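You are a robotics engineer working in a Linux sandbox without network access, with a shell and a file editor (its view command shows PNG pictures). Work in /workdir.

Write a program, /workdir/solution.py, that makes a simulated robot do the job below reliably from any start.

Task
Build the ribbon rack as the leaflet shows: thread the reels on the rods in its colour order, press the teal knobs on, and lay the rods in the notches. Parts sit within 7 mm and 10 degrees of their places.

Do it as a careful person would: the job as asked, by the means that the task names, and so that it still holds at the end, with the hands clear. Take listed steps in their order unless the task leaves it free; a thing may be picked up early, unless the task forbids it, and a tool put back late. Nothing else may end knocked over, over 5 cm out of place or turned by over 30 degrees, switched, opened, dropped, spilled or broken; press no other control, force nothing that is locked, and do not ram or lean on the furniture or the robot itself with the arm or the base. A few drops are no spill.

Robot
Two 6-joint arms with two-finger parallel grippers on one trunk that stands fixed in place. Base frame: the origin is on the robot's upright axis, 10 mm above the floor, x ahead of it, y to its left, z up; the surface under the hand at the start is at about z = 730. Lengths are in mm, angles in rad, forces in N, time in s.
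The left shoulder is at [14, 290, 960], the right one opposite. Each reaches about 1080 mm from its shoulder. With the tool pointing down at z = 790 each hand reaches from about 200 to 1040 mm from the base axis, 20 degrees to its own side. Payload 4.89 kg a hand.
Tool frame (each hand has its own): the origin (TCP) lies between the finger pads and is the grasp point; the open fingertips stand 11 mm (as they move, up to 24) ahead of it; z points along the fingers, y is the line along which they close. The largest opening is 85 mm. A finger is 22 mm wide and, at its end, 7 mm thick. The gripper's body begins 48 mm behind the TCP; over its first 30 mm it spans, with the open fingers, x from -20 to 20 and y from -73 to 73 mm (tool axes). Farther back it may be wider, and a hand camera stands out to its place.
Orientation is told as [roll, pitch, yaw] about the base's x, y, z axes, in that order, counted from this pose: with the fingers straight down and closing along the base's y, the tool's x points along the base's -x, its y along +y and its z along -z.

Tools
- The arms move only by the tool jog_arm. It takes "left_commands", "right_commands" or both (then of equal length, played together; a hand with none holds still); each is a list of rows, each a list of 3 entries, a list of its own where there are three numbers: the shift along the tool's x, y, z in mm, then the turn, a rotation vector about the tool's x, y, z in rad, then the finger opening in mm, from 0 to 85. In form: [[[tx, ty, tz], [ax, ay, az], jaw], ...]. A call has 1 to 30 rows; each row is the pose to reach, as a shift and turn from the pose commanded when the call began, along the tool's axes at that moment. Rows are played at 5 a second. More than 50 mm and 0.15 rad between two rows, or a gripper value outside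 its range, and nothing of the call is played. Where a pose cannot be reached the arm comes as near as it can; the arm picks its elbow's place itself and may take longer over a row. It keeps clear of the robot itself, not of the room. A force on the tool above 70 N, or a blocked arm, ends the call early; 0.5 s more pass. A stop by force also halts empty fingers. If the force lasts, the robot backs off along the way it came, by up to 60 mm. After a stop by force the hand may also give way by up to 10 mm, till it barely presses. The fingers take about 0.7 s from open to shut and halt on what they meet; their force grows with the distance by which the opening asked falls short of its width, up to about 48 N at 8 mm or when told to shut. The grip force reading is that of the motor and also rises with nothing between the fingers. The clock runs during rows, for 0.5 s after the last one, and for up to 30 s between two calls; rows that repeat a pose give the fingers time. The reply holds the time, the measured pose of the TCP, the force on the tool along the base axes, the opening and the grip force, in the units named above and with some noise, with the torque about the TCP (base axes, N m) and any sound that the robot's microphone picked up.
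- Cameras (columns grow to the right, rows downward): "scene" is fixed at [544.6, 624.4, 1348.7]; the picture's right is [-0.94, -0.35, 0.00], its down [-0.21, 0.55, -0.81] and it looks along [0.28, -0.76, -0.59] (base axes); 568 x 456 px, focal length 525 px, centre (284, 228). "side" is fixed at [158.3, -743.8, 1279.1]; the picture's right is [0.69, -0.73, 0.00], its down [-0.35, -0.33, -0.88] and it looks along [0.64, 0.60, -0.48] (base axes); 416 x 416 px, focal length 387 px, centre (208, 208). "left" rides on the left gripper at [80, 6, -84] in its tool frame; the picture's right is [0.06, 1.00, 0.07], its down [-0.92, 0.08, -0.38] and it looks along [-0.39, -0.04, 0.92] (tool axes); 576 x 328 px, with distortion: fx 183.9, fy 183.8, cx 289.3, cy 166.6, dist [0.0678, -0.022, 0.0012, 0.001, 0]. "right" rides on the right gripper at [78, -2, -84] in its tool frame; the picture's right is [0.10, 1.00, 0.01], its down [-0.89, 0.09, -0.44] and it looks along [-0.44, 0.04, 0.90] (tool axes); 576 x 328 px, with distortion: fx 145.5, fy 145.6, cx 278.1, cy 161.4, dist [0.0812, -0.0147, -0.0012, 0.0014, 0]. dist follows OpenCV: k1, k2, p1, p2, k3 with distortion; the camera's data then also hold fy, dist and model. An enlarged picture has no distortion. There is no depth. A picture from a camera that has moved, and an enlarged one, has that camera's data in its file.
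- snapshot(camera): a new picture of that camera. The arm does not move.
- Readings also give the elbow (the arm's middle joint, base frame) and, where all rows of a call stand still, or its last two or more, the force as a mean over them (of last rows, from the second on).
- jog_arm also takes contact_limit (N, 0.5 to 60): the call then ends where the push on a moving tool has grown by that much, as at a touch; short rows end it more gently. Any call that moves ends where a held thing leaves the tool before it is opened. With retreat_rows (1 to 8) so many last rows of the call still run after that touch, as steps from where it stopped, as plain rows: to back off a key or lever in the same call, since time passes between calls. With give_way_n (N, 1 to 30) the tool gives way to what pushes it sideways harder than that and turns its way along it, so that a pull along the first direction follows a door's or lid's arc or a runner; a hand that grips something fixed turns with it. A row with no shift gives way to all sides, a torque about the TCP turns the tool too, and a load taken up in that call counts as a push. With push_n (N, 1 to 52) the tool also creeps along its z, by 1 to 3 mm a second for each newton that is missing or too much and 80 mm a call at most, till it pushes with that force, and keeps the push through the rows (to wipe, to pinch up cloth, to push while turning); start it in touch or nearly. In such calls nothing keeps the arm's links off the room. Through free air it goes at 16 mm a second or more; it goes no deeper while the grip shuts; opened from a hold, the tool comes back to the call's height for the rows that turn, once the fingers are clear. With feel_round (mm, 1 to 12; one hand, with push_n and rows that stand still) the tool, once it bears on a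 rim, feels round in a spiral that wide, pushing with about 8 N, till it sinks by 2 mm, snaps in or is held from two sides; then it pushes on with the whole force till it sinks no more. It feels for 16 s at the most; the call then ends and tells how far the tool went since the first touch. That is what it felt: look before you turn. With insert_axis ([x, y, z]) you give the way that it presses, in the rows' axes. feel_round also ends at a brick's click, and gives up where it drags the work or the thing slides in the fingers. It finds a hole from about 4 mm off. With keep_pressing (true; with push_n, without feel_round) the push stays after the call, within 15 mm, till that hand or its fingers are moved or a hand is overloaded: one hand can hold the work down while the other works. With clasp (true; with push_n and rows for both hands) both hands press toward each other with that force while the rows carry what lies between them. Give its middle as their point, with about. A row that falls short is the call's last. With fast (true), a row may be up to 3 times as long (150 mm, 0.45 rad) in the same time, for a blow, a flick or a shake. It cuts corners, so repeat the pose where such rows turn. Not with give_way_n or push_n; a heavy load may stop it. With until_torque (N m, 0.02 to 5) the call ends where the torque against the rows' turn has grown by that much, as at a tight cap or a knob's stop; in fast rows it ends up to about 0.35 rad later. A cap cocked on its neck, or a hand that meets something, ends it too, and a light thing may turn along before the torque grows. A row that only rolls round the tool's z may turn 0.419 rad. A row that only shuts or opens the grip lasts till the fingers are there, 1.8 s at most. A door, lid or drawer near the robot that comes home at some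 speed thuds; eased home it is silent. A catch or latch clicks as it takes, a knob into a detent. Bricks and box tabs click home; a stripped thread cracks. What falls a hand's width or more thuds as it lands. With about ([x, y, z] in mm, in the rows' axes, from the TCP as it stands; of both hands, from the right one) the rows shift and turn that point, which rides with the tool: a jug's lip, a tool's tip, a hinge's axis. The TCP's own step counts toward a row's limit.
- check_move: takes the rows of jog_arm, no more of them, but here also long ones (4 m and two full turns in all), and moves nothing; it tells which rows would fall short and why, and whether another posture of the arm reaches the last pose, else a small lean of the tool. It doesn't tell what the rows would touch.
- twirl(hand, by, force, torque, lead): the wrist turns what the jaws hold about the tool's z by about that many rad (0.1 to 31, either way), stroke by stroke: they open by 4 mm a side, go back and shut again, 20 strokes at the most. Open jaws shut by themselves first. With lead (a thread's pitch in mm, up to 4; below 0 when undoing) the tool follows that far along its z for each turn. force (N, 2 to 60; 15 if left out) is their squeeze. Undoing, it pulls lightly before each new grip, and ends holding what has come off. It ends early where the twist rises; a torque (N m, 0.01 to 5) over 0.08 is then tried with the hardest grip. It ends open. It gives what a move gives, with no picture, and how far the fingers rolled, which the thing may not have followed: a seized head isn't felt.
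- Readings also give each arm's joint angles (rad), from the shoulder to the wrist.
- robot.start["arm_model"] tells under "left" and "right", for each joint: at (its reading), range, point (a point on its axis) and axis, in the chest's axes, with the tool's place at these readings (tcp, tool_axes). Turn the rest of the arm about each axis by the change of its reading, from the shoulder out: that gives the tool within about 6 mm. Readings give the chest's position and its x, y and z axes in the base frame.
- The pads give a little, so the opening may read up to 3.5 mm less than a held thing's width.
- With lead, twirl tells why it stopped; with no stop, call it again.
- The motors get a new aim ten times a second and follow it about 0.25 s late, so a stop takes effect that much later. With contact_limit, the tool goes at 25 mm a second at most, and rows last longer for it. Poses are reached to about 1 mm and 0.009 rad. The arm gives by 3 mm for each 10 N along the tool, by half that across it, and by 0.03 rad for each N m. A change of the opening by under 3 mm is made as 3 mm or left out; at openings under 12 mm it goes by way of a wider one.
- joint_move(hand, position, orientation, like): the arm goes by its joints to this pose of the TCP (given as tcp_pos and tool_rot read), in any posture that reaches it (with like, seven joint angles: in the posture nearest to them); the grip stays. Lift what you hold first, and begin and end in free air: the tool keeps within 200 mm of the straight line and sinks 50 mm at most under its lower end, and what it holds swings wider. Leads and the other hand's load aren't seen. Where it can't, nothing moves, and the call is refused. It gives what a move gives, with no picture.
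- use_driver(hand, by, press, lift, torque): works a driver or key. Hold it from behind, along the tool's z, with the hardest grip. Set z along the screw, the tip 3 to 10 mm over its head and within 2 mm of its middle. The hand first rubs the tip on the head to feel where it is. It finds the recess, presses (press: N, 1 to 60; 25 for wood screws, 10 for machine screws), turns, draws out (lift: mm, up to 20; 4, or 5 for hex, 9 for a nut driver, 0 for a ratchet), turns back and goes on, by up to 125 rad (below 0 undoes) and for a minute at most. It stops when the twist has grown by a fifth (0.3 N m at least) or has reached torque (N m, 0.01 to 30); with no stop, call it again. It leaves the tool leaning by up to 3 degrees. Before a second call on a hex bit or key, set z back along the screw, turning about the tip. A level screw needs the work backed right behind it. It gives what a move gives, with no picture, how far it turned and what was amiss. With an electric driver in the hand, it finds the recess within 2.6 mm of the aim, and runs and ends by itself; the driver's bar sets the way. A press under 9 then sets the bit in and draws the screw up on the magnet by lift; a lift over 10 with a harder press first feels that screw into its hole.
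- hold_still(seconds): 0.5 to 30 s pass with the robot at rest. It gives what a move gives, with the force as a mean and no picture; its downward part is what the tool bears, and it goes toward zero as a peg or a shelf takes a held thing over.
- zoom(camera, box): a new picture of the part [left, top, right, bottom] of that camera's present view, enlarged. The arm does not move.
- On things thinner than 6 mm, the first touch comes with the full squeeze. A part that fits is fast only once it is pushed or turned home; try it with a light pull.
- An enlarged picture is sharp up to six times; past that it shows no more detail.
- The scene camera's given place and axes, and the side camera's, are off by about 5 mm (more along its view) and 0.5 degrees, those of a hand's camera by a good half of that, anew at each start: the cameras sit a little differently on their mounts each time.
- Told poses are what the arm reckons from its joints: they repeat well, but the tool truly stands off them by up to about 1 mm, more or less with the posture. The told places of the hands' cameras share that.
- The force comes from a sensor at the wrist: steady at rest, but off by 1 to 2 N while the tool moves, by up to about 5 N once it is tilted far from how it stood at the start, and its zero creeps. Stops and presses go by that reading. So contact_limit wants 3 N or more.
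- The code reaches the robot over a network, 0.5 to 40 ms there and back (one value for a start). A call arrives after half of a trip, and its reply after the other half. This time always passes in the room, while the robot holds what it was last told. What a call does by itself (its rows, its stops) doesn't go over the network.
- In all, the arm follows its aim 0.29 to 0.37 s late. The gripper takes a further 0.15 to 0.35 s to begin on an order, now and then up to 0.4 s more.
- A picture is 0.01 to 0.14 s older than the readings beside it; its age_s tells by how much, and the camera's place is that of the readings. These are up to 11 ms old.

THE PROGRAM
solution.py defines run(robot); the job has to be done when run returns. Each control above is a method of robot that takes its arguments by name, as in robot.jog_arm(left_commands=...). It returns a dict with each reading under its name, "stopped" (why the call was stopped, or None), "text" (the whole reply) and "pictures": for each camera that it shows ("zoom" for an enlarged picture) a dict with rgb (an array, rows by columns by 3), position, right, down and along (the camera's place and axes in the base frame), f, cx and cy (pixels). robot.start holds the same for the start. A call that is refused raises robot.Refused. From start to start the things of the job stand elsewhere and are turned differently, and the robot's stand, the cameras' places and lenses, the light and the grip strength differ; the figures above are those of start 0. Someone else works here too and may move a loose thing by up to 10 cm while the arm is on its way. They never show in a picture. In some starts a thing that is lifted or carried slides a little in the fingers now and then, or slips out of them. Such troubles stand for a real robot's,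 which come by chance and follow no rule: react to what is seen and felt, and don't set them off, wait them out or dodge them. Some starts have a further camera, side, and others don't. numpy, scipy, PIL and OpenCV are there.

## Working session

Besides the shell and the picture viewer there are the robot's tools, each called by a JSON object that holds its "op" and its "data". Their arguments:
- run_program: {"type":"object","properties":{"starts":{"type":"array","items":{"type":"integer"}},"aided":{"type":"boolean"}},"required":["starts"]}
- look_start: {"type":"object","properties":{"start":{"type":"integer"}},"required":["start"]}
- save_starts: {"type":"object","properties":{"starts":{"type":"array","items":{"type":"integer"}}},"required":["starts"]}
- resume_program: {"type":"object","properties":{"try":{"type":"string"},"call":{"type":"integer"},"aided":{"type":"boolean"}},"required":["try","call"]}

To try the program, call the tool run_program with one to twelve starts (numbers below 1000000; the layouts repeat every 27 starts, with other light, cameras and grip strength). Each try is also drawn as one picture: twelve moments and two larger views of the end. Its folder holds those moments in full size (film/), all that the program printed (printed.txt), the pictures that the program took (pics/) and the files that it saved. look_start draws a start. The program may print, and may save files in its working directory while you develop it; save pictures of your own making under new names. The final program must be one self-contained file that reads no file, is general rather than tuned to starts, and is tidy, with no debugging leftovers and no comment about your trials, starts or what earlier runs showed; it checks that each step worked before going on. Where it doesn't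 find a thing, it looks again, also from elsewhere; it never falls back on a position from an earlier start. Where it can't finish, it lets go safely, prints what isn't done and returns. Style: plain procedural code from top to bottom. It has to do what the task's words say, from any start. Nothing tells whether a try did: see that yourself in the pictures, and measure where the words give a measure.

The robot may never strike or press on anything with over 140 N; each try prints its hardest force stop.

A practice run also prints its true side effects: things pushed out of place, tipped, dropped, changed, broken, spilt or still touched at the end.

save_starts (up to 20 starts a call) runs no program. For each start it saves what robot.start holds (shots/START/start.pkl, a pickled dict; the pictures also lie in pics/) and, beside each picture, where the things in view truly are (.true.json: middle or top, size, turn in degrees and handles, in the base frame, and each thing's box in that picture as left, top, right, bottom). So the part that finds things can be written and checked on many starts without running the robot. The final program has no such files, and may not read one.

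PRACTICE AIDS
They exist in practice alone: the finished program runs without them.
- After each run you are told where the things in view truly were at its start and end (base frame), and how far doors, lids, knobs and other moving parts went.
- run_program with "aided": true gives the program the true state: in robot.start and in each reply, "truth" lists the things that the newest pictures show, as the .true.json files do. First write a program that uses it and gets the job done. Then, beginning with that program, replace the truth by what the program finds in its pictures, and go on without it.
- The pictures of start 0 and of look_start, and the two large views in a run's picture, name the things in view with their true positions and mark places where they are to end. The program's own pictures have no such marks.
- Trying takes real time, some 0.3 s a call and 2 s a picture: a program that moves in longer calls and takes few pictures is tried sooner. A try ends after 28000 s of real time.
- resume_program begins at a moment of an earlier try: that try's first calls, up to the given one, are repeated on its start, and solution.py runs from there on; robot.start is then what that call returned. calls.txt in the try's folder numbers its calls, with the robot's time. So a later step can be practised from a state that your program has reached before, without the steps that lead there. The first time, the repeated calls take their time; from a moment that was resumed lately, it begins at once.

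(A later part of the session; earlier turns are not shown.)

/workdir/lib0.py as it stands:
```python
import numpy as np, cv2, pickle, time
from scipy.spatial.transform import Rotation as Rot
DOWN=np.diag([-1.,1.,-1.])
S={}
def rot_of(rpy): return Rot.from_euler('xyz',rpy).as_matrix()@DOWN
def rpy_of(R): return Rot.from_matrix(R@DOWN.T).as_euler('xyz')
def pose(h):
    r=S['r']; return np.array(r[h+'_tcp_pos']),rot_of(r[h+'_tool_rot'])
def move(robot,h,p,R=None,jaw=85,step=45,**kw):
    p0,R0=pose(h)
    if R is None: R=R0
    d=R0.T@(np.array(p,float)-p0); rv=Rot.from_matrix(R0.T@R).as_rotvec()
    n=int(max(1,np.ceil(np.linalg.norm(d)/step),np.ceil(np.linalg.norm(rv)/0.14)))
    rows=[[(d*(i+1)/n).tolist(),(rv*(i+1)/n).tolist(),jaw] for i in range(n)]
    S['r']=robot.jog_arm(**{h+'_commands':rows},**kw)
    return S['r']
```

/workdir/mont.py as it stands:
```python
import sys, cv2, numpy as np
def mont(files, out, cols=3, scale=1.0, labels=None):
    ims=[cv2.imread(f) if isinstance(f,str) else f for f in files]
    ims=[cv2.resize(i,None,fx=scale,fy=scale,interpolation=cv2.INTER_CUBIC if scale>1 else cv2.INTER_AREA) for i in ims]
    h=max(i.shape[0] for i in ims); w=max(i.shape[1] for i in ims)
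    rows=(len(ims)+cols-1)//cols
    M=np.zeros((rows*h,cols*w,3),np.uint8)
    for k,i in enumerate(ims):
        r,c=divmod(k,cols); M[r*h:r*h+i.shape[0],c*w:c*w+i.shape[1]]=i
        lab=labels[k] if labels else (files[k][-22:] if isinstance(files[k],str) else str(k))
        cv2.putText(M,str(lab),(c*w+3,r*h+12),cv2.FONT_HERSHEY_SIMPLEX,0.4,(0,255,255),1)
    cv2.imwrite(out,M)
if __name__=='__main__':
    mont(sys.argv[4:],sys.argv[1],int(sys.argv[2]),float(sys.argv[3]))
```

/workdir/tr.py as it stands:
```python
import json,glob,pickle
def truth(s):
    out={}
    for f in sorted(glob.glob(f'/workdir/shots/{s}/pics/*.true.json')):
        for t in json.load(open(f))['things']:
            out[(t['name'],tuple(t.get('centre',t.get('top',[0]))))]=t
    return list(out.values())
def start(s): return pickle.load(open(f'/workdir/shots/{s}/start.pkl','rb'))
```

View /workdir/v/a.png

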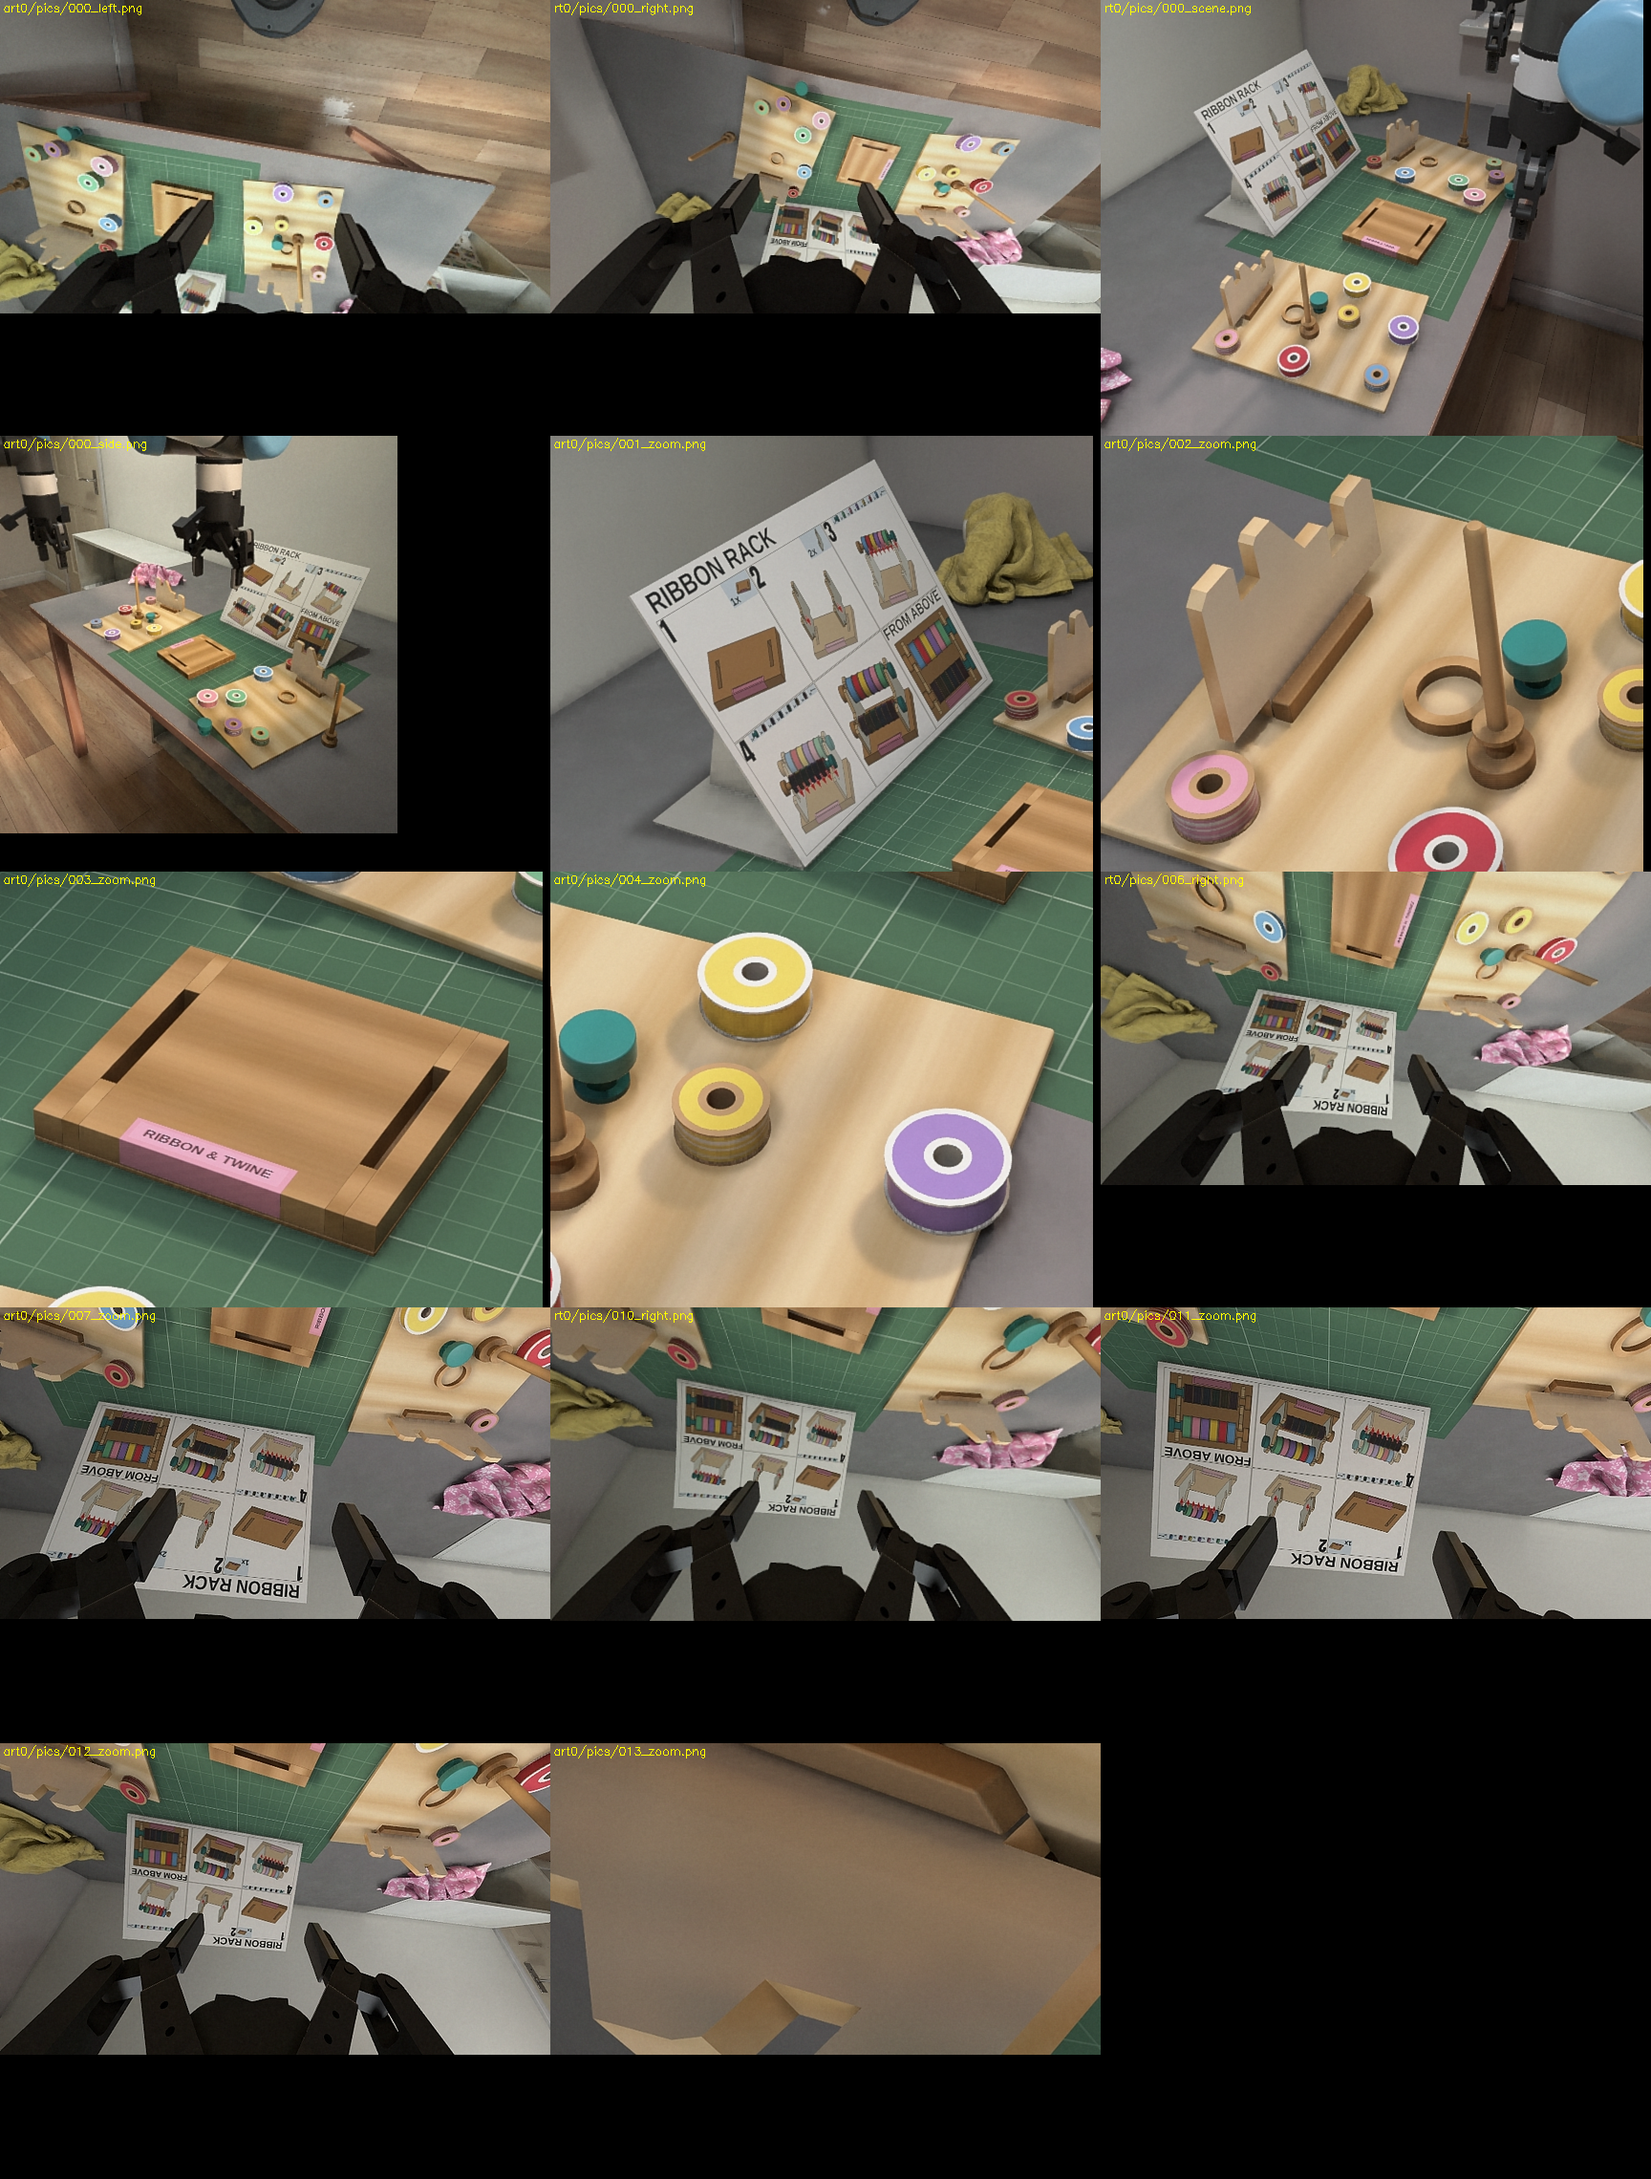

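```bash
cd /workdir; cat lib0.py > solution.py; cat >> solution.py <<'E'
def run(robot):
    S['r']=robot.start
    r=move(robot,'right',[860,-140,980],rot_of([0,-0.7,0]))
    for b in ([130,75,205,150],[195,85,265,160],[255,100,325,170],[128,140,205,205],[190,150,262,215],[250,160,320,225],[250,145,320,175],[128,180,200,210]):
        r=robot.zoom(camera='right',box=b); print(r['text'])
    r=move(robot,'right',[1000,-160,950],rot_of([0,-0.35,0]))
    robot.snapshot(camera='right')
    for b in ([150,30,260,150],[230,30,340,150],[300,40,410,160]):
        r=robot.zoom(camera='right',box=b); print(r['text'])
E
```

```text
(no output)
```

{"op": "run_program", "data": {"starts": [0]}}

```text
start 0: the program ran to its end; ended at 4 s after 14 calls; force stops 0; side effects: none; picture: runs/004_start0/film.png
truly, at the start (base frame, mm): ribbon rack base middle [790.0, -140.0, 739.0], turned 172.0 degrees; rack side middle [948.0, 135.0, 789.0], turned 91.0 degrees; reel rod middle [832.0, 160.0, 810.0], turned -26.0 degrees; pink twine reel middle [938.0, 228.0, 747.0], turned 130.0 degrees; yellow twine reel middle [784.0, 114.0, 747.0], turned 99.0 degrees; green twine reel middle [648.0, -452.0, 747.0], turned -145.0 degrees; blue twine reel middle [700.0, 208.0, 747.0], turned 101.0 degrees; purple twine reel middle [632.0, -397.0, 747.0], turned 147.0 degrees; red twine reel middle [920.0, -365.0, 747.0], turned 54.0 degrees; rack side middle [873.0, -442.0, 789.0], turned 75.0 degrees; reel rod middle [743.0, -554.0, 802.0], turned -53.0 degrees; blue ribbon reel middle [831.0, -332.0, 747.0], turned 95.0 degrees; red ribbon reel middle [825.0, 224.0, 747.0], turned -143.0 degrees; yellow ribbon reel middle [798.0, 44.0, 747.0], turned -44.0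 degrees; purple ribbon reel middle [692.0, 111.0, 747.0], turned -115.0 degrees; pink ribbon reel middle [663.0, -297.0, 747.0], turned 108.0 degrees
truly, at the end (base frame, mm): ribbon rack base middle [790.0, -140.0, 739.0], turned 172.0 degrees; rack side middle [948.0, 135.0, 789.0], turned 91.0 degrees; reel rod middle [832.0, 160.0, 810.0], turned -26.0 degrees; pink twine reel middle [938.0, 228.0, 747.0], turned 130.0 degrees; yellow twine reel middle [784.0, 114.0, 747.0], turned 99.0 degrees; green twine reel middle [648.0, -452.0, 747.0], turned -145.0 degrees; blue twine reel middle [700.0, 208.0, 747.0], turned 101.0 degrees; purple twine reel middle [632.0, -397.0, 747.0], turned 147.0 degrees; red twine reel middle [920.0, -365.0, 747.0], turned 54.0 degrees; rack side middle [873.0, -442.0, 789.0], turned 75.0 degrees; reel rod middle [743.0, -554.0, 802.0], turned -53.0 degrees; blue ribbon reel middle [831.0, -332.0, 747.0], turned 95.0 degrees; red ribbon reel middle [825.0, 224.0, 747.0], turned -143.0 degrees; yellow ribbon reel middle [798.0, 44.0, 747.0], turned -44.0 degrees; purple ribbon reel middle [692.0, 111.0, 747.0], turned -115.0 degrees; pink ribbon reel middle [663.0, -297.0, 747.0], turned 108.0 degrees
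4.52 times; it has an f, cx and cy of its own
4.45 times; it has an f, cx and cy of its own
4.73 times; it has an f, cx and cy of its own
5.13 times; it has an f, cx and cy of its own
5.07 times; it has an f, cx and cy of its own
5.09 times; it has an f, cx and cy of its own
8.26 times; it has an f, cx and cy of its own
8.81 times; it has an f, cx and cy of its own
2.87 times; it has an f, cx and cy of its own
2.88 times; it has an f, cx and cy of its own
2.85 times; it has an f, cx and cy of its own
```

```bash
cd /workdir; python3 - <<'E'
import glob,cv2
from mont import mont
fs=sorted(glob.glob('runs/004_start0/pics/*.png'))[4:]
mont([cv2.imread(f)[::-1,::-1].copy() for f in fs],'v/a.png',3,1.15)
E
```

```text
(no output)
```

View /workdir/v/a.png

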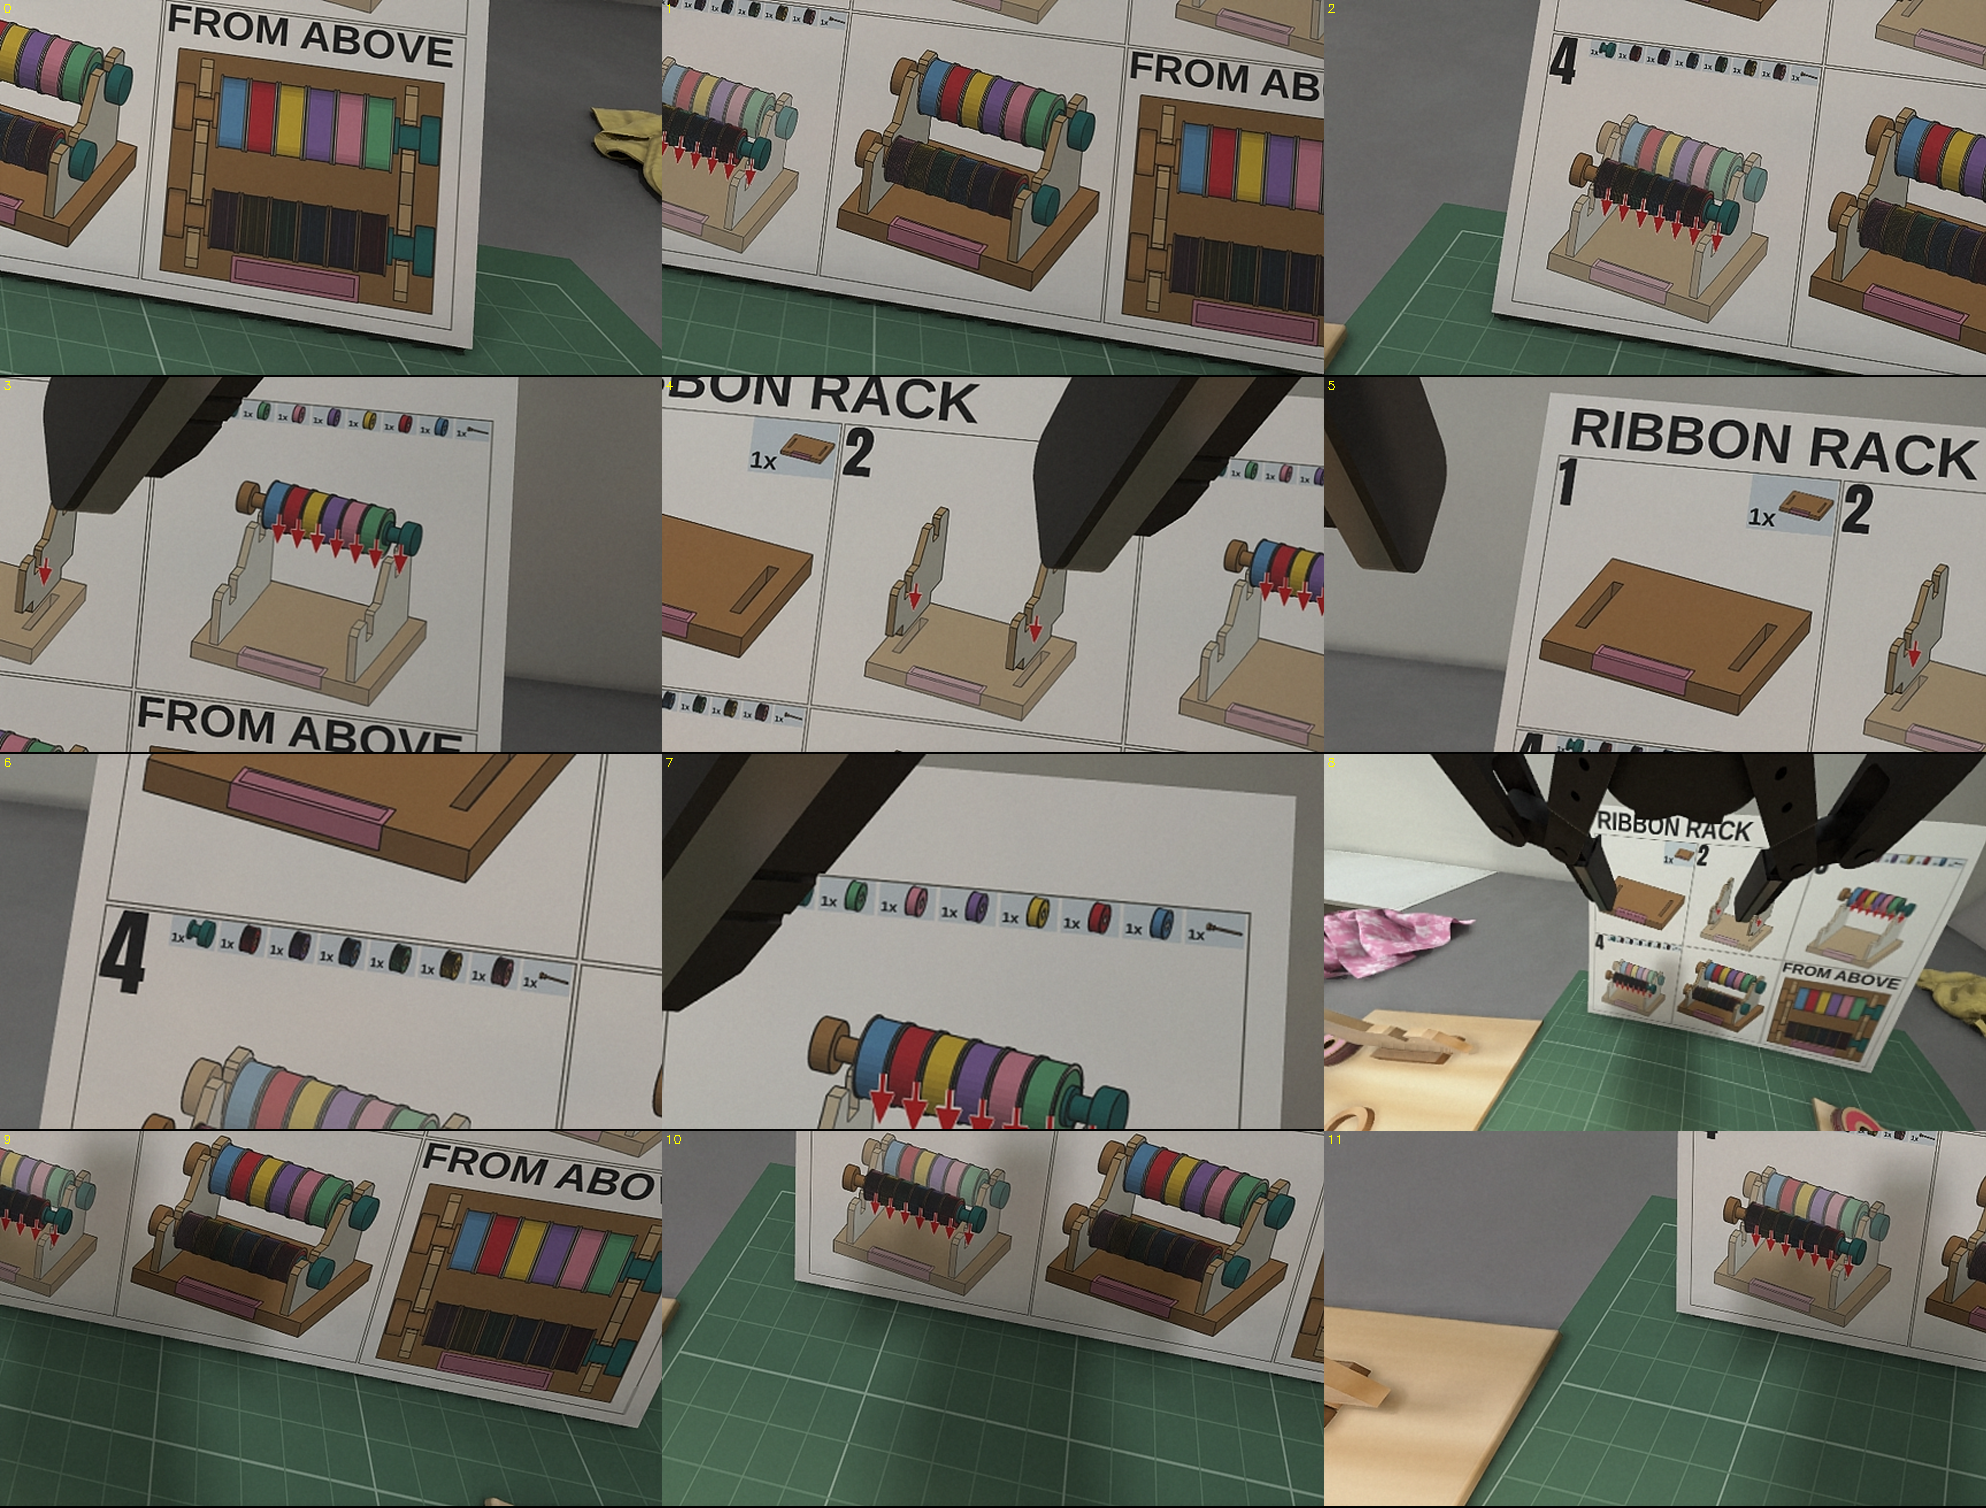

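```bash
cd /workdir; python3 - <<'E'
from tr import *
import numpy as np, cv2
from mont import mont
import json
orders=set()
for s in range(40):
    T=truth(s)
    sz={}
    for t in T:
        k=t['name'].split(' ',1)[1] if t['name'].endswith('reel') else t['name']
        sz[k]=t['size']
    reels=[t for t in T if t['name'].endswith('reel')]
    P=np.array([t['centre'] for t in reels])
    D=np.linalg.norm(P[:,None,:2]-P[None,:,:2],axis=2)+np.eye(len(P))*1e3
    base=[t for t in T if 'base' in t['name']][0]
    if s<30: print(s,list(sz.values()),'mind %.0f'%D.min(),'tilts',[t['tilt'] for t in reels if t['tilt']],'z0',base['foot_top_z'][0],'x',P[:,0].min(),P[:,0].max(),'y',P[:,1].min(),P[:,1].max(), 'L',sum(1 for t in reels if t['centre'][1]>base['centre'][1]))
    orders.add(tuple(t['name'] for t in json.load(open(f'shots/{s}/pics/000_scene.true.json'))['things']))
print(len(orders))
ims=[]
for s in range(40):
    d=start(s); T=truth(s)
    sides=[np.array(t['centre']) for t in T if t['name']=='rack side']
    c=(sides[0]+sides[1])/2+[150,0,20]
    best=None
    for k in ('scene','side'):
        p=d['pictures'][k]; v=c-p['position']; sc=v[0]/np.linalg.norm(v)**2*p['f']
        u=p['cx']+p['f']*(v@p['right'])/(v@p['along']); w=p['cy']+p['f']*(v@p['down'])/(v@p['along'])
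        if best is None or sc>best[0]: best=(sc,cv2.getRectSubPix(p['rgb'][:,:,::-1].copy(),(150,130),(u,w)))
    ims.append(best[1])
mont(ims,'v/a.png',8,1.6)
E
```

```text
0 [[163.0, 144.0, 17.0], [134.0, 8.0, 101.0], [31.0, 31.0, 144.0], [38.0, 38.0, 17.0], [48.0, 48.0, 17.0]] mind 57 tilts [] z0 730.0 x 632.0 938.0 y -452.0 228.0 L 6
1 [[158.0, 140.0, 17.0], [131.0, 7.0, 99.0], [30.0, 30.0, 140.0], [37.0, 37.0, 17.0], [47.0, 47.0, 17.0]] mind 90 tilts [14] z0 739.0 x 538.0 881.0 y -437.0 305.0 L 5
2 [[170.0, 150.0, 18.0], [140.0, 8.0, 106.0], [32.0, 32.0, 150.0], [40.0, 40.0, 18.0], [50.0, 50.0, 18.0]] mind 71 tilts [10] z0 745.0 x 620.0 938.0 y -526.0 257.0 L 5
3 [[157.0, 139.0, 17.0], [129.0, 7.0, 98.0], [30.0, 30.0, 139.0], [37.0, 37.0, 17.0], [46.0, 46.0, 17.0]] mind 69 tilts [11] z0 739.0 x 542.0 839.0 y -393.0 410.0 L 5
4 [[166.0, 146.0, 18.0], [136.0, 8.0, 103.0], [31.0, 31.0, 146.0], [39.0, 39.0, 18.0], [49.0, 49.0, 18.0]] mind 58 tilts [] z0 733.0 x 608.0 893.0 y -485.0 324.0 L 5
5 [[162.0, 143.0, 17.0], [134.0, 8.0, 101.0], [31.0, 31.0, 143.0], [38.0, 38.0, 17.0], [48.0, 48.0, 17.0]] mind 53 tilts [14] z0 746.0 x 539.0 799.0 y -492.0 322.0 L 6
6 [[165.0, 145.0, 17.0], [136.0, 8.0, 102.0], [31.0, 31.0, 145.0], [39.0, 39.0, 17.0], [48.0, 48.0, 17.0]] mind 90 tilts [16, 15] z0 744.0 x 607.0 949.0 y -435.0 327.0 L 6
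7 [[166.0, 146.0, 18.0], [137.0, 8.0, 103.0], [31.0, 31.0, 146.0], [39.0, 39.0, 18.0], [49.0, 49.0, 18.0]] mind 61 tilts [12] z0 743.0 x 476.0 737.0 y -376.0 414.0 L 4
8 [[165.0, 146.0, 18.0], [136.0, 8.0, 103.0], [31.0, 31.0, 146.0], [39.0, 39.0, 18.0], [49.0, 49.0, 18.0]] mind 73 tilts [13] z0 731.0 x 524.0 770.0 y -252.0 481.0 L 6
9 [[161.0, 142.0, 17.0], [133.0, 8.0, 100.0], [30.0, 30.0, 142.0], [38.0, 38.0, 17.0], [47.0, 47.0, 17.0]] mind 67 tilts [17] z0 733.0 x 446.0 758.0 y -380.0 404.0 L 5
10 [[170.0, 150.0, 18.0], [140.0, 8.0, 105.0], [32.0, 32.0, 150.0], [40.0, 40.0, 18.0], [50.0, 50.0, 18.0]] mind 71 tilts [13] z0 739.0 x 600.0 943.0 y -296.0 453.0 L 5
11 [[166.0, 146.0, 18.0], [136.0, 8.0, 103.0], [31.0, 31.0, 146.0], [39.0, 39.0, 18.0], [49.0, 49.0, 18.0]] mind 63 tilts [10, 12] z0 736.0 x 480.0 813.0 y -344.0 456.0 L 5
12 [[159.0, 140.0, 17.0], [131.0, 7.0, 99.0], [30.0, 30.0, 140.0], [37.0, 37.0, 17.0], [47.0, 47.0, 17.0]] mind 74 tilts [15, 13] z0 743.0 x 525.0 869.0 y -274.0 512.0 L 6
13 [[166.0, 146.0, 18.0], [137.0, 8.0, 103.0], [31.0, 31.0, 146.0], [39.0, 39.0, 18.0], [49.0, 49.0, 18.0]] mind 56 tilts [12] z0 730.0 x 556.0 778.0 y -417.0 386.0 L 6
14 [[168.0, 148.0, 18.0], [138.0, 8.0, 104.0], [32.0, 32.0, 148.0], [39.0, 39.0, 18.0], [49.0, 49.0, 18.0]] mind 67 tilts [12, 14, 17, 16] z0 735.0 x 525.0 869.0 y -346.0 467.0 L 5
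15 [[166.0, 146.0, 18.0], [137.0, 8.0, 103.0], [31.0, 31.0, 146.0], [39.0, 39.0, 18.0], [49.0, 49.0, 18.0]] mind 73 tilts [19, 11] z0 740.0 x 541.0 850.0 y -460.0 332.0 L 5
16 [[162.0, 143.0, 17.0], [133.0, 8.0, 101.0], [31.0, 31.0, 143.0], [38.0, 38.0, 17.0], [48.0, 48.0, 17.0]] mind 68 tilts [] z0 739.0 x 476.0 764.0 y -343.0 356.0 L 6
17 [[160.0, 142.0, 17.0], [132.0, 8.0, 100.0], [30.0, 30.0, 142.0], [38.0, 38.0, 17.0], [47.0, 47.0, 17.0]] mind 65 tilts [16] z0 733.0 x 484.0 831.0 y -390.0 391.0 L 5
18 [[158.0, 139.0, 17.0], [130.0, 7.0, 98.0], [30.0, 30.0, 139.0], [37.0, 37.0, 17.0], [46.0, 46.0, 17.0]] mind 58 tilts [] z0 746.0 x 523.0 765.0 y -380.0 420.0 L 6
19 [[165.0, 146.0, 17.0], [136.0, 8.0, 103.0], [31.0, 31.0, 146.0], [39.0, 39.0, 17.0], [49.0, 49.0, 17.0]] mind 61 tilts [12] z0 734.0 x 529.0 801.0 y -401.0 365.0 L 5
20 [[163.0, 144.0, 17.0], [134.0, 8.0, 101.0], [31.0, 31.0, 144.0], [38.0, 38.0, 17.0], [48.0, 48.0, 17.0]] mind 66 tilts [17, 10] z0 738.0 x 535.0 801.0 y -468.0 335.0 L 6
21 [[159.0, 140.0, 17.0], [131.0, 7.0, 99.0], [30.0, 30.0, 140.0], [37.0, 37.0, 17.0], [47.0, 47.0, 17.0]] mind 59 tilts [20, 18] z0 740.0 x 469.0 704.0 y -326.0 447.0 L 5
22 [[162.0, 143.0, 17.0], [133.0, 8.0, 101.0], [30.0, 30.0, 143.0], [38.0, 38.0, 17.0], [48.0, 48.0, 17.0]] mind 59 tilts [11] z0 741.0 x 546.0 810.0 y -424.0 281.0 L 5
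23 [[169.0, 149.0, 18.0], [139.0, 8.0, 105.0], [32.0, 32.0, 149.0], [40.0, 40.0, 18.0], [50.0, 50.0, 18.0]] mind 86 tilts [11] z0 736.0 x 509.0 795.0 y -262.0 486.0 L 5
24 [[161.0, 142.0, 17.0], [133.0, 8.0, 100.0], [30.0, 30.0, 142.0], [38.0, 38.0, 17.0], [47.0, 47.0, 17.0]] mind 72 tilts [12, 12, 18, 10] z0 748.0 x 457.0 776.0 y -490.0 317.0 L 6
25 [[169.0, 150.0, 18.0], [140.0, 8.0, 105.0], [32.0, 32.0, 150.0], [40.0, 40.0, 18.0], [50.0, 50.0, 18.0]] mind 65 tilts [] z0 732.0 x 593.0 927.0 y -421.0 348.0 L 5
26 [[166.0, 147.0, 18.0], [137.0, 8.0, 103.0], [31.0, 31.0, 147.0], [39.0, 39.0, 18.0], [49.0, 49.0, 18.0]] mind 60 tilts [] z0 732.0 x 425.0 757.0 y -499.0 258.0 L 6
27 [[163.0, 144.0, 17.0], [134.0, 8.0, 101.0], [31.0, 31.0, 144.0], [38.0, 38.0, 17.0], [48.0, 48.0, 17.0]] mind 57 tilts [] z0 730.0 x 632.0 938.0 y -452.0 228.0 L 6
28 [[158.0, 140.0, 17.0], [131.0, 7.0, 99.0], [30.0, 30.0, 140.0], [37.0, 37.0, 17.0], [47.0, 47.0, 17.0]] mind 90 tilts [14] z0 739.0 x 538.0 881.0 y -437.0 305.0 L 5
29 [[170.0, 150.0, 18.0], [140.0, 8.0, 106.0], [32.0, 32.0, 150.0], [40.0, 40.0, 18.0], [50.0, 50.0, 18.0]] mind 71 tilts [10] z0 745.0 x 620.0 938.0 y -526.0 258.0 L 5
1
```

View /workdir/v/a.png

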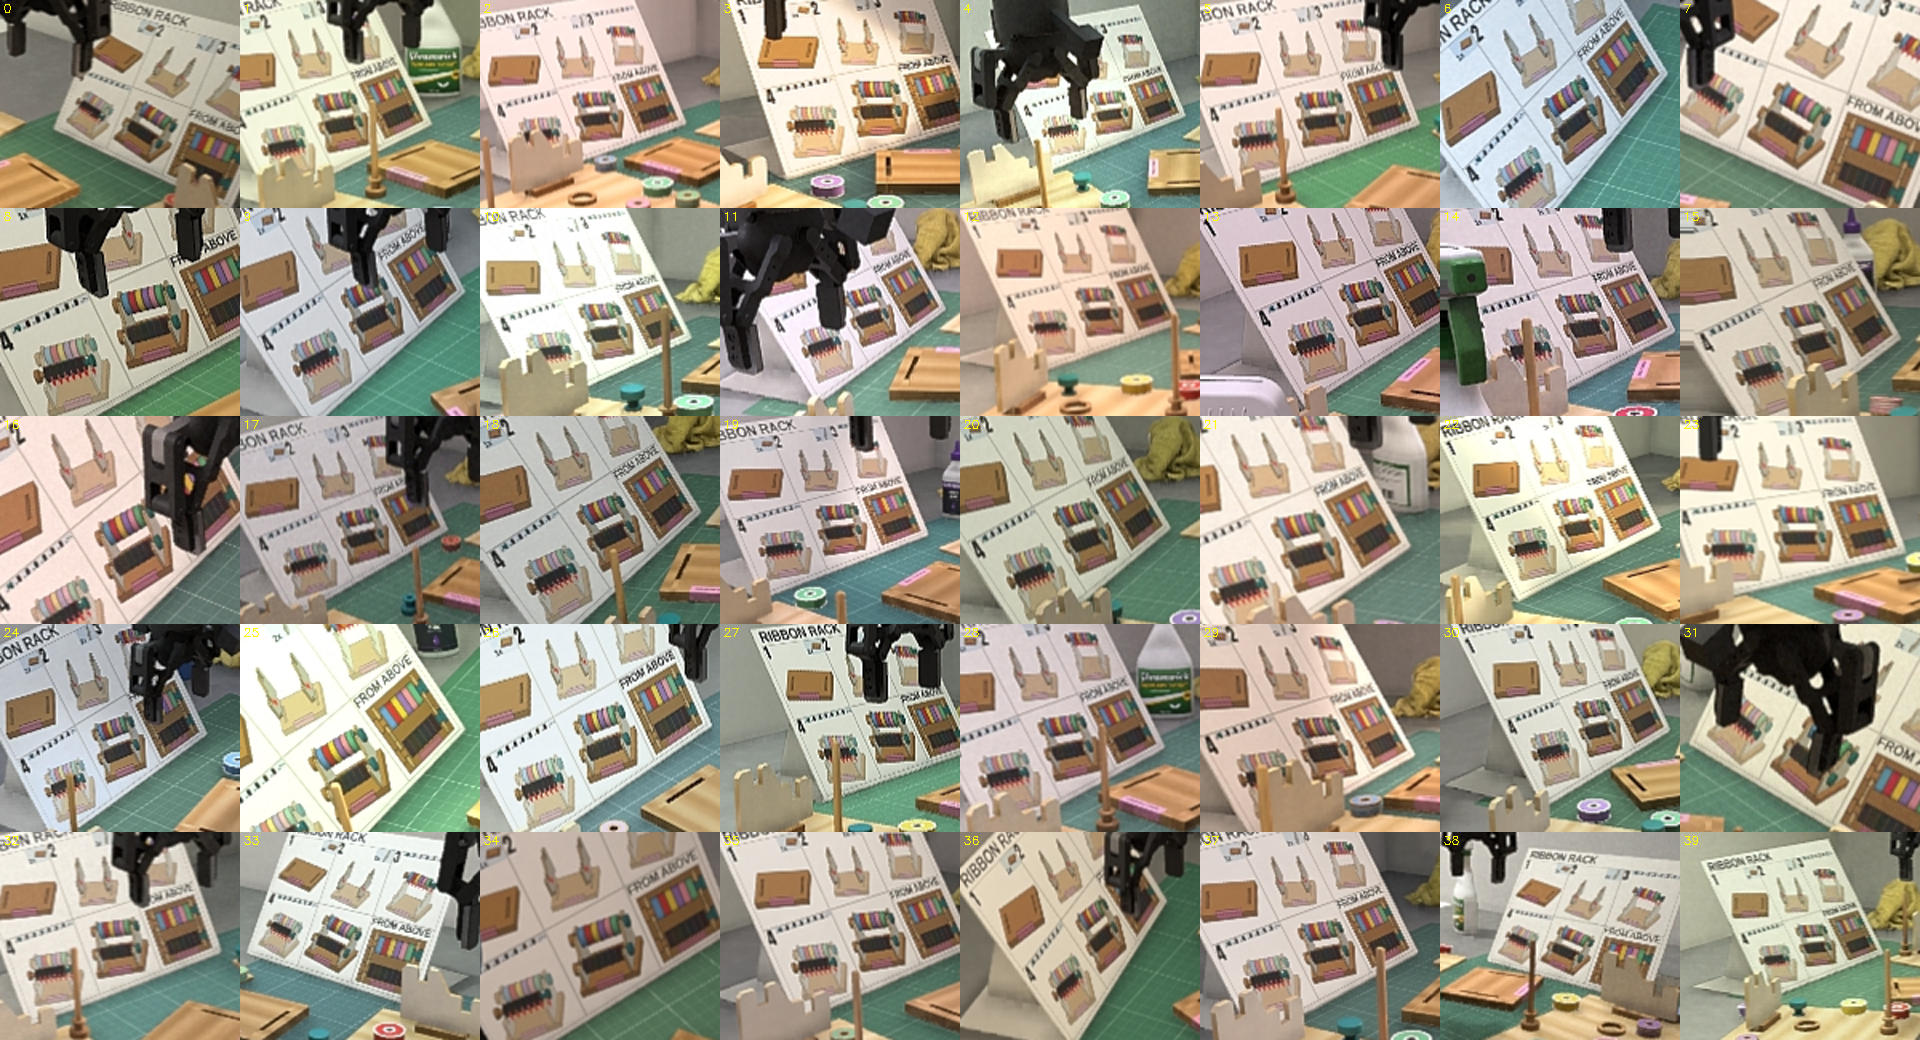

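```bash
cd /workdir
python3 - <<'E'
from tr import *
from lib0 import *
A=[]
for s in range(40):
    d=start(s)
    for h in ('left','right'):
        p=np.array(d[h+'_tcp_pos']);R=rot_of(d[h+'_tool_rot']);c=d['pictures'][h]
        A.append(np.r_[p,d[h+'_tool_rot'],R.T@(c['position']-p),R.T@c['along'],R.T@c['right'],c['f'],c['dist'][:2],d[h+'_joint angles'],d['arm_model'][h]['point'][0],d['chest position']])
A=np.array(A); np.set_printoptions(precision=2,suppress=True,linewidth=200)
for k in (0,1): print(A[k::2].min(0));print(A[k::2].max(0))
E
python3 mont.py v/a.png 4 0.7 shots/{1,28,3,30,9,36,11,38}/pics/000_scene.png
```

```text
[475.7   14.   973.4   -0.    -0.    -0.    73.91  -5.8  -86.9   -0.51  -0.07   0.86  -0.08   0.99  -0.07 113.9    0.05  -0.04  -0.5   -0.15   0.     1.34   1.68   1.57  -0.5   60.   420.     0.
  -0.1   -0.3  959.9 ]
[ 704.2   535.   1088.9     0.      0.      0.     85.9     6.17  -80.3    -0.36    0.07    0.93    0.1     1.      0.09  218.1     0.1     0.01    0.47    0.45    0.      2.14    1.99    1.57
    0.47   60.    420.      0.      0.2     0.2   960.2 ]
[ 456.   -537.5   975.8     0.     -0.     -0.     72.14   -6.1   -87.3    -0.51   -0.06    0.86   -0.1     0.99   -0.1   119.2     0.05   -0.04   -0.54   -0.25    0.      1.33    1.7     1.57
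   -0.54   60.   -420.      0.     -0.1    -0.3   959.9 ]
[ 710.5    46.3  1081.9     0.01    0.      0.     84.3     6.2   -80.1    -0.36    0.07    0.93    0.11    1.      0.06  240.5     0.1     0.01    0.56    0.45    0.      2.03    1.98    1.57
    0.56   60.   -420.      0.      0.2     0.2   960.2 ]
```

View /workdir/v/a.png

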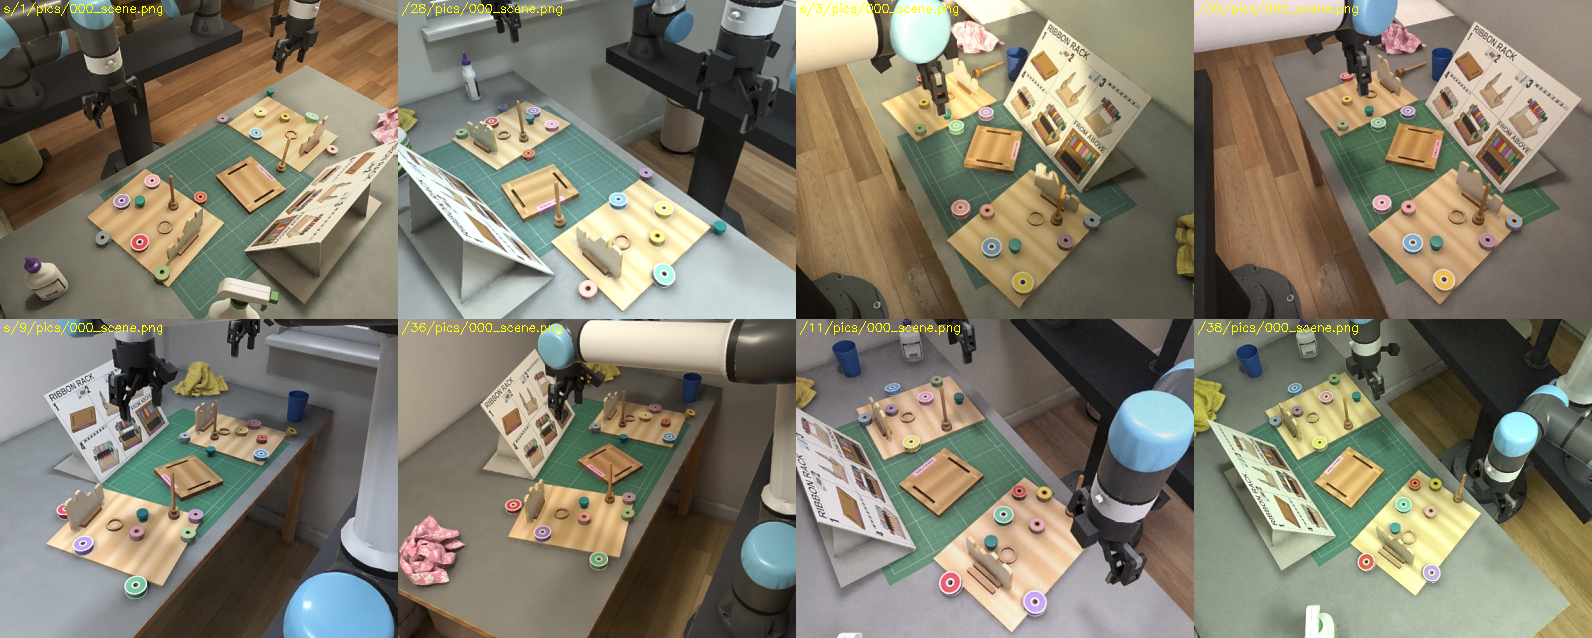

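```bash
cd /workdir; cat > lib1.py <<'E'
import numpy as np, cv2, pickle, time
from scipy.spatial.transform import Rotation as Rot
DOWN=np.diag([-1.,1.,-1.]); HANDS=('left','right')
S={}
def rot_of(rpy): return Rot.from_euler('xyz',rpy).as_matrix()@DOWN
def pose(h):
    r=S['r']; return np.array(r[h+'_tcp_pos']),rot_of(r[h+'_tool_rot'])
def init(robot):
    S['robot']=robot; S['r']=robot.start; S['jaw']={'left':85,'right':85}; S['mount']={}
    for h in HANDS:
        p,R=pose(h); c=robot.start['pictures'][h]
        S['mount'][h]=dict(c,p=R.T@(c['position']-p),R=R.T@np.column_stack([c['right'],c['down'],c['along']]))
def move2(goals,step=45,extra=0,**kw):
    D={}
    for h,(p,R) in goals.items():
        p0,R0=pose(h)
        D[h]=(R0.T@(np.array(p,float)-p0),Rot.from_matrix(R0.T@R).as_rotvec())
    n=int(max(max(1,np.ceil(np.linalg.norm(d)/step),np.ceil(np.linalg.norm(rv)/0.14)) for d,rv in D.values()))
    S['r']=S['robot'].jog_arm(**{h+'_commands':[[(d*min(1,(i+1)/n)).tolist(),(rv*min(1,(i+1)/n)).tolist(),S['jaw'][h]] for i in range(n+extra)] for h,(d,rv) in D.items()},**kw)
    if S['r']['stopped']: print('stopped',S['r']['stopped'])
    return S['r']
def move(h,p,R,**kw): return move2({h:(p,R)},**kw)
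def zoom_tan(h,lo,hi):
    m=S['mount'][h]; t=np.array([lo,hi],float); r2=np.minimum((t**2).sum(1),2.5)[:,None]
    px=t*(1+m['dist'][0]*r2+m['dist'][1]*r2**2)*m['f']+[m['cx'],m['cy']]
    H,W=m['rgb'].shape[:2]
    px=np.clip(px,0,[W,H])
    return S['robot'].zoom(camera=h,box=[int(round(v)) for v in px.ravel()])['pictures']['zoom']
def zoom_at(h,c,rad):
    m=S['mount'][h]; p,R=pose(h); v=m['R'].T@(R.T@(np.array(c)-p)-m['p']); t=v[:2]/v[2]; e=rad/v[2]*np.sqrt(1+t**2)
    return zoom_tan(h,t-e,t+e)
def tiles(h):
    return [zoom_tan(h,(u0,v0),(u1,v1)) for u0,u1 in ((-1.05,0.02),(-0.02,1.05)) for v0,v1 in ((-0.9,-0.28),(-0.32,0.3))]
E
cat lib1.py > solution.py; cat >> solution.py <<'E'
def run(robot):
    init(robot); t=time.time(); out=[]
    plan=[((560,430,1050,0,0,0),(560,-170,1050,0,0,0)),((810,430,1050,0,0,0),(810,-170,1050,0,0,0)),((810,140,1050,0,0,0),(810,-450,1050,0,0,0)),((560,140,1050,0,0,0),(560,-450,1050,0,0,0)),
          ((690,280,1010,0,0,-1.9),(690,-300,1010,0,0,-1.9)),((690,280,1010,0,-0.45,0),(690,-300,1010,0,-0.45,0)),((690,280,1010,0,0,1.9),(690,-300,1010,0,0,1.9))]
    for L,R in plan:
        r=move2({'left':(L[:3],rot_of(L[3:])),'right':(R[:3],rot_of(R[3:]))},extra=2)
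        out.append(dict(left=tiles('left'),right=tiles('right'),r={k:v for k,v in r.items() if k!='pictures'}))
    pickle.dump(out,open('survey.pkl','wb'))
    print(time.time()-t)
E
df -h /workdir | tail -1
```

```text
/dev/vda        252G  1.6G   80G   2% /
```

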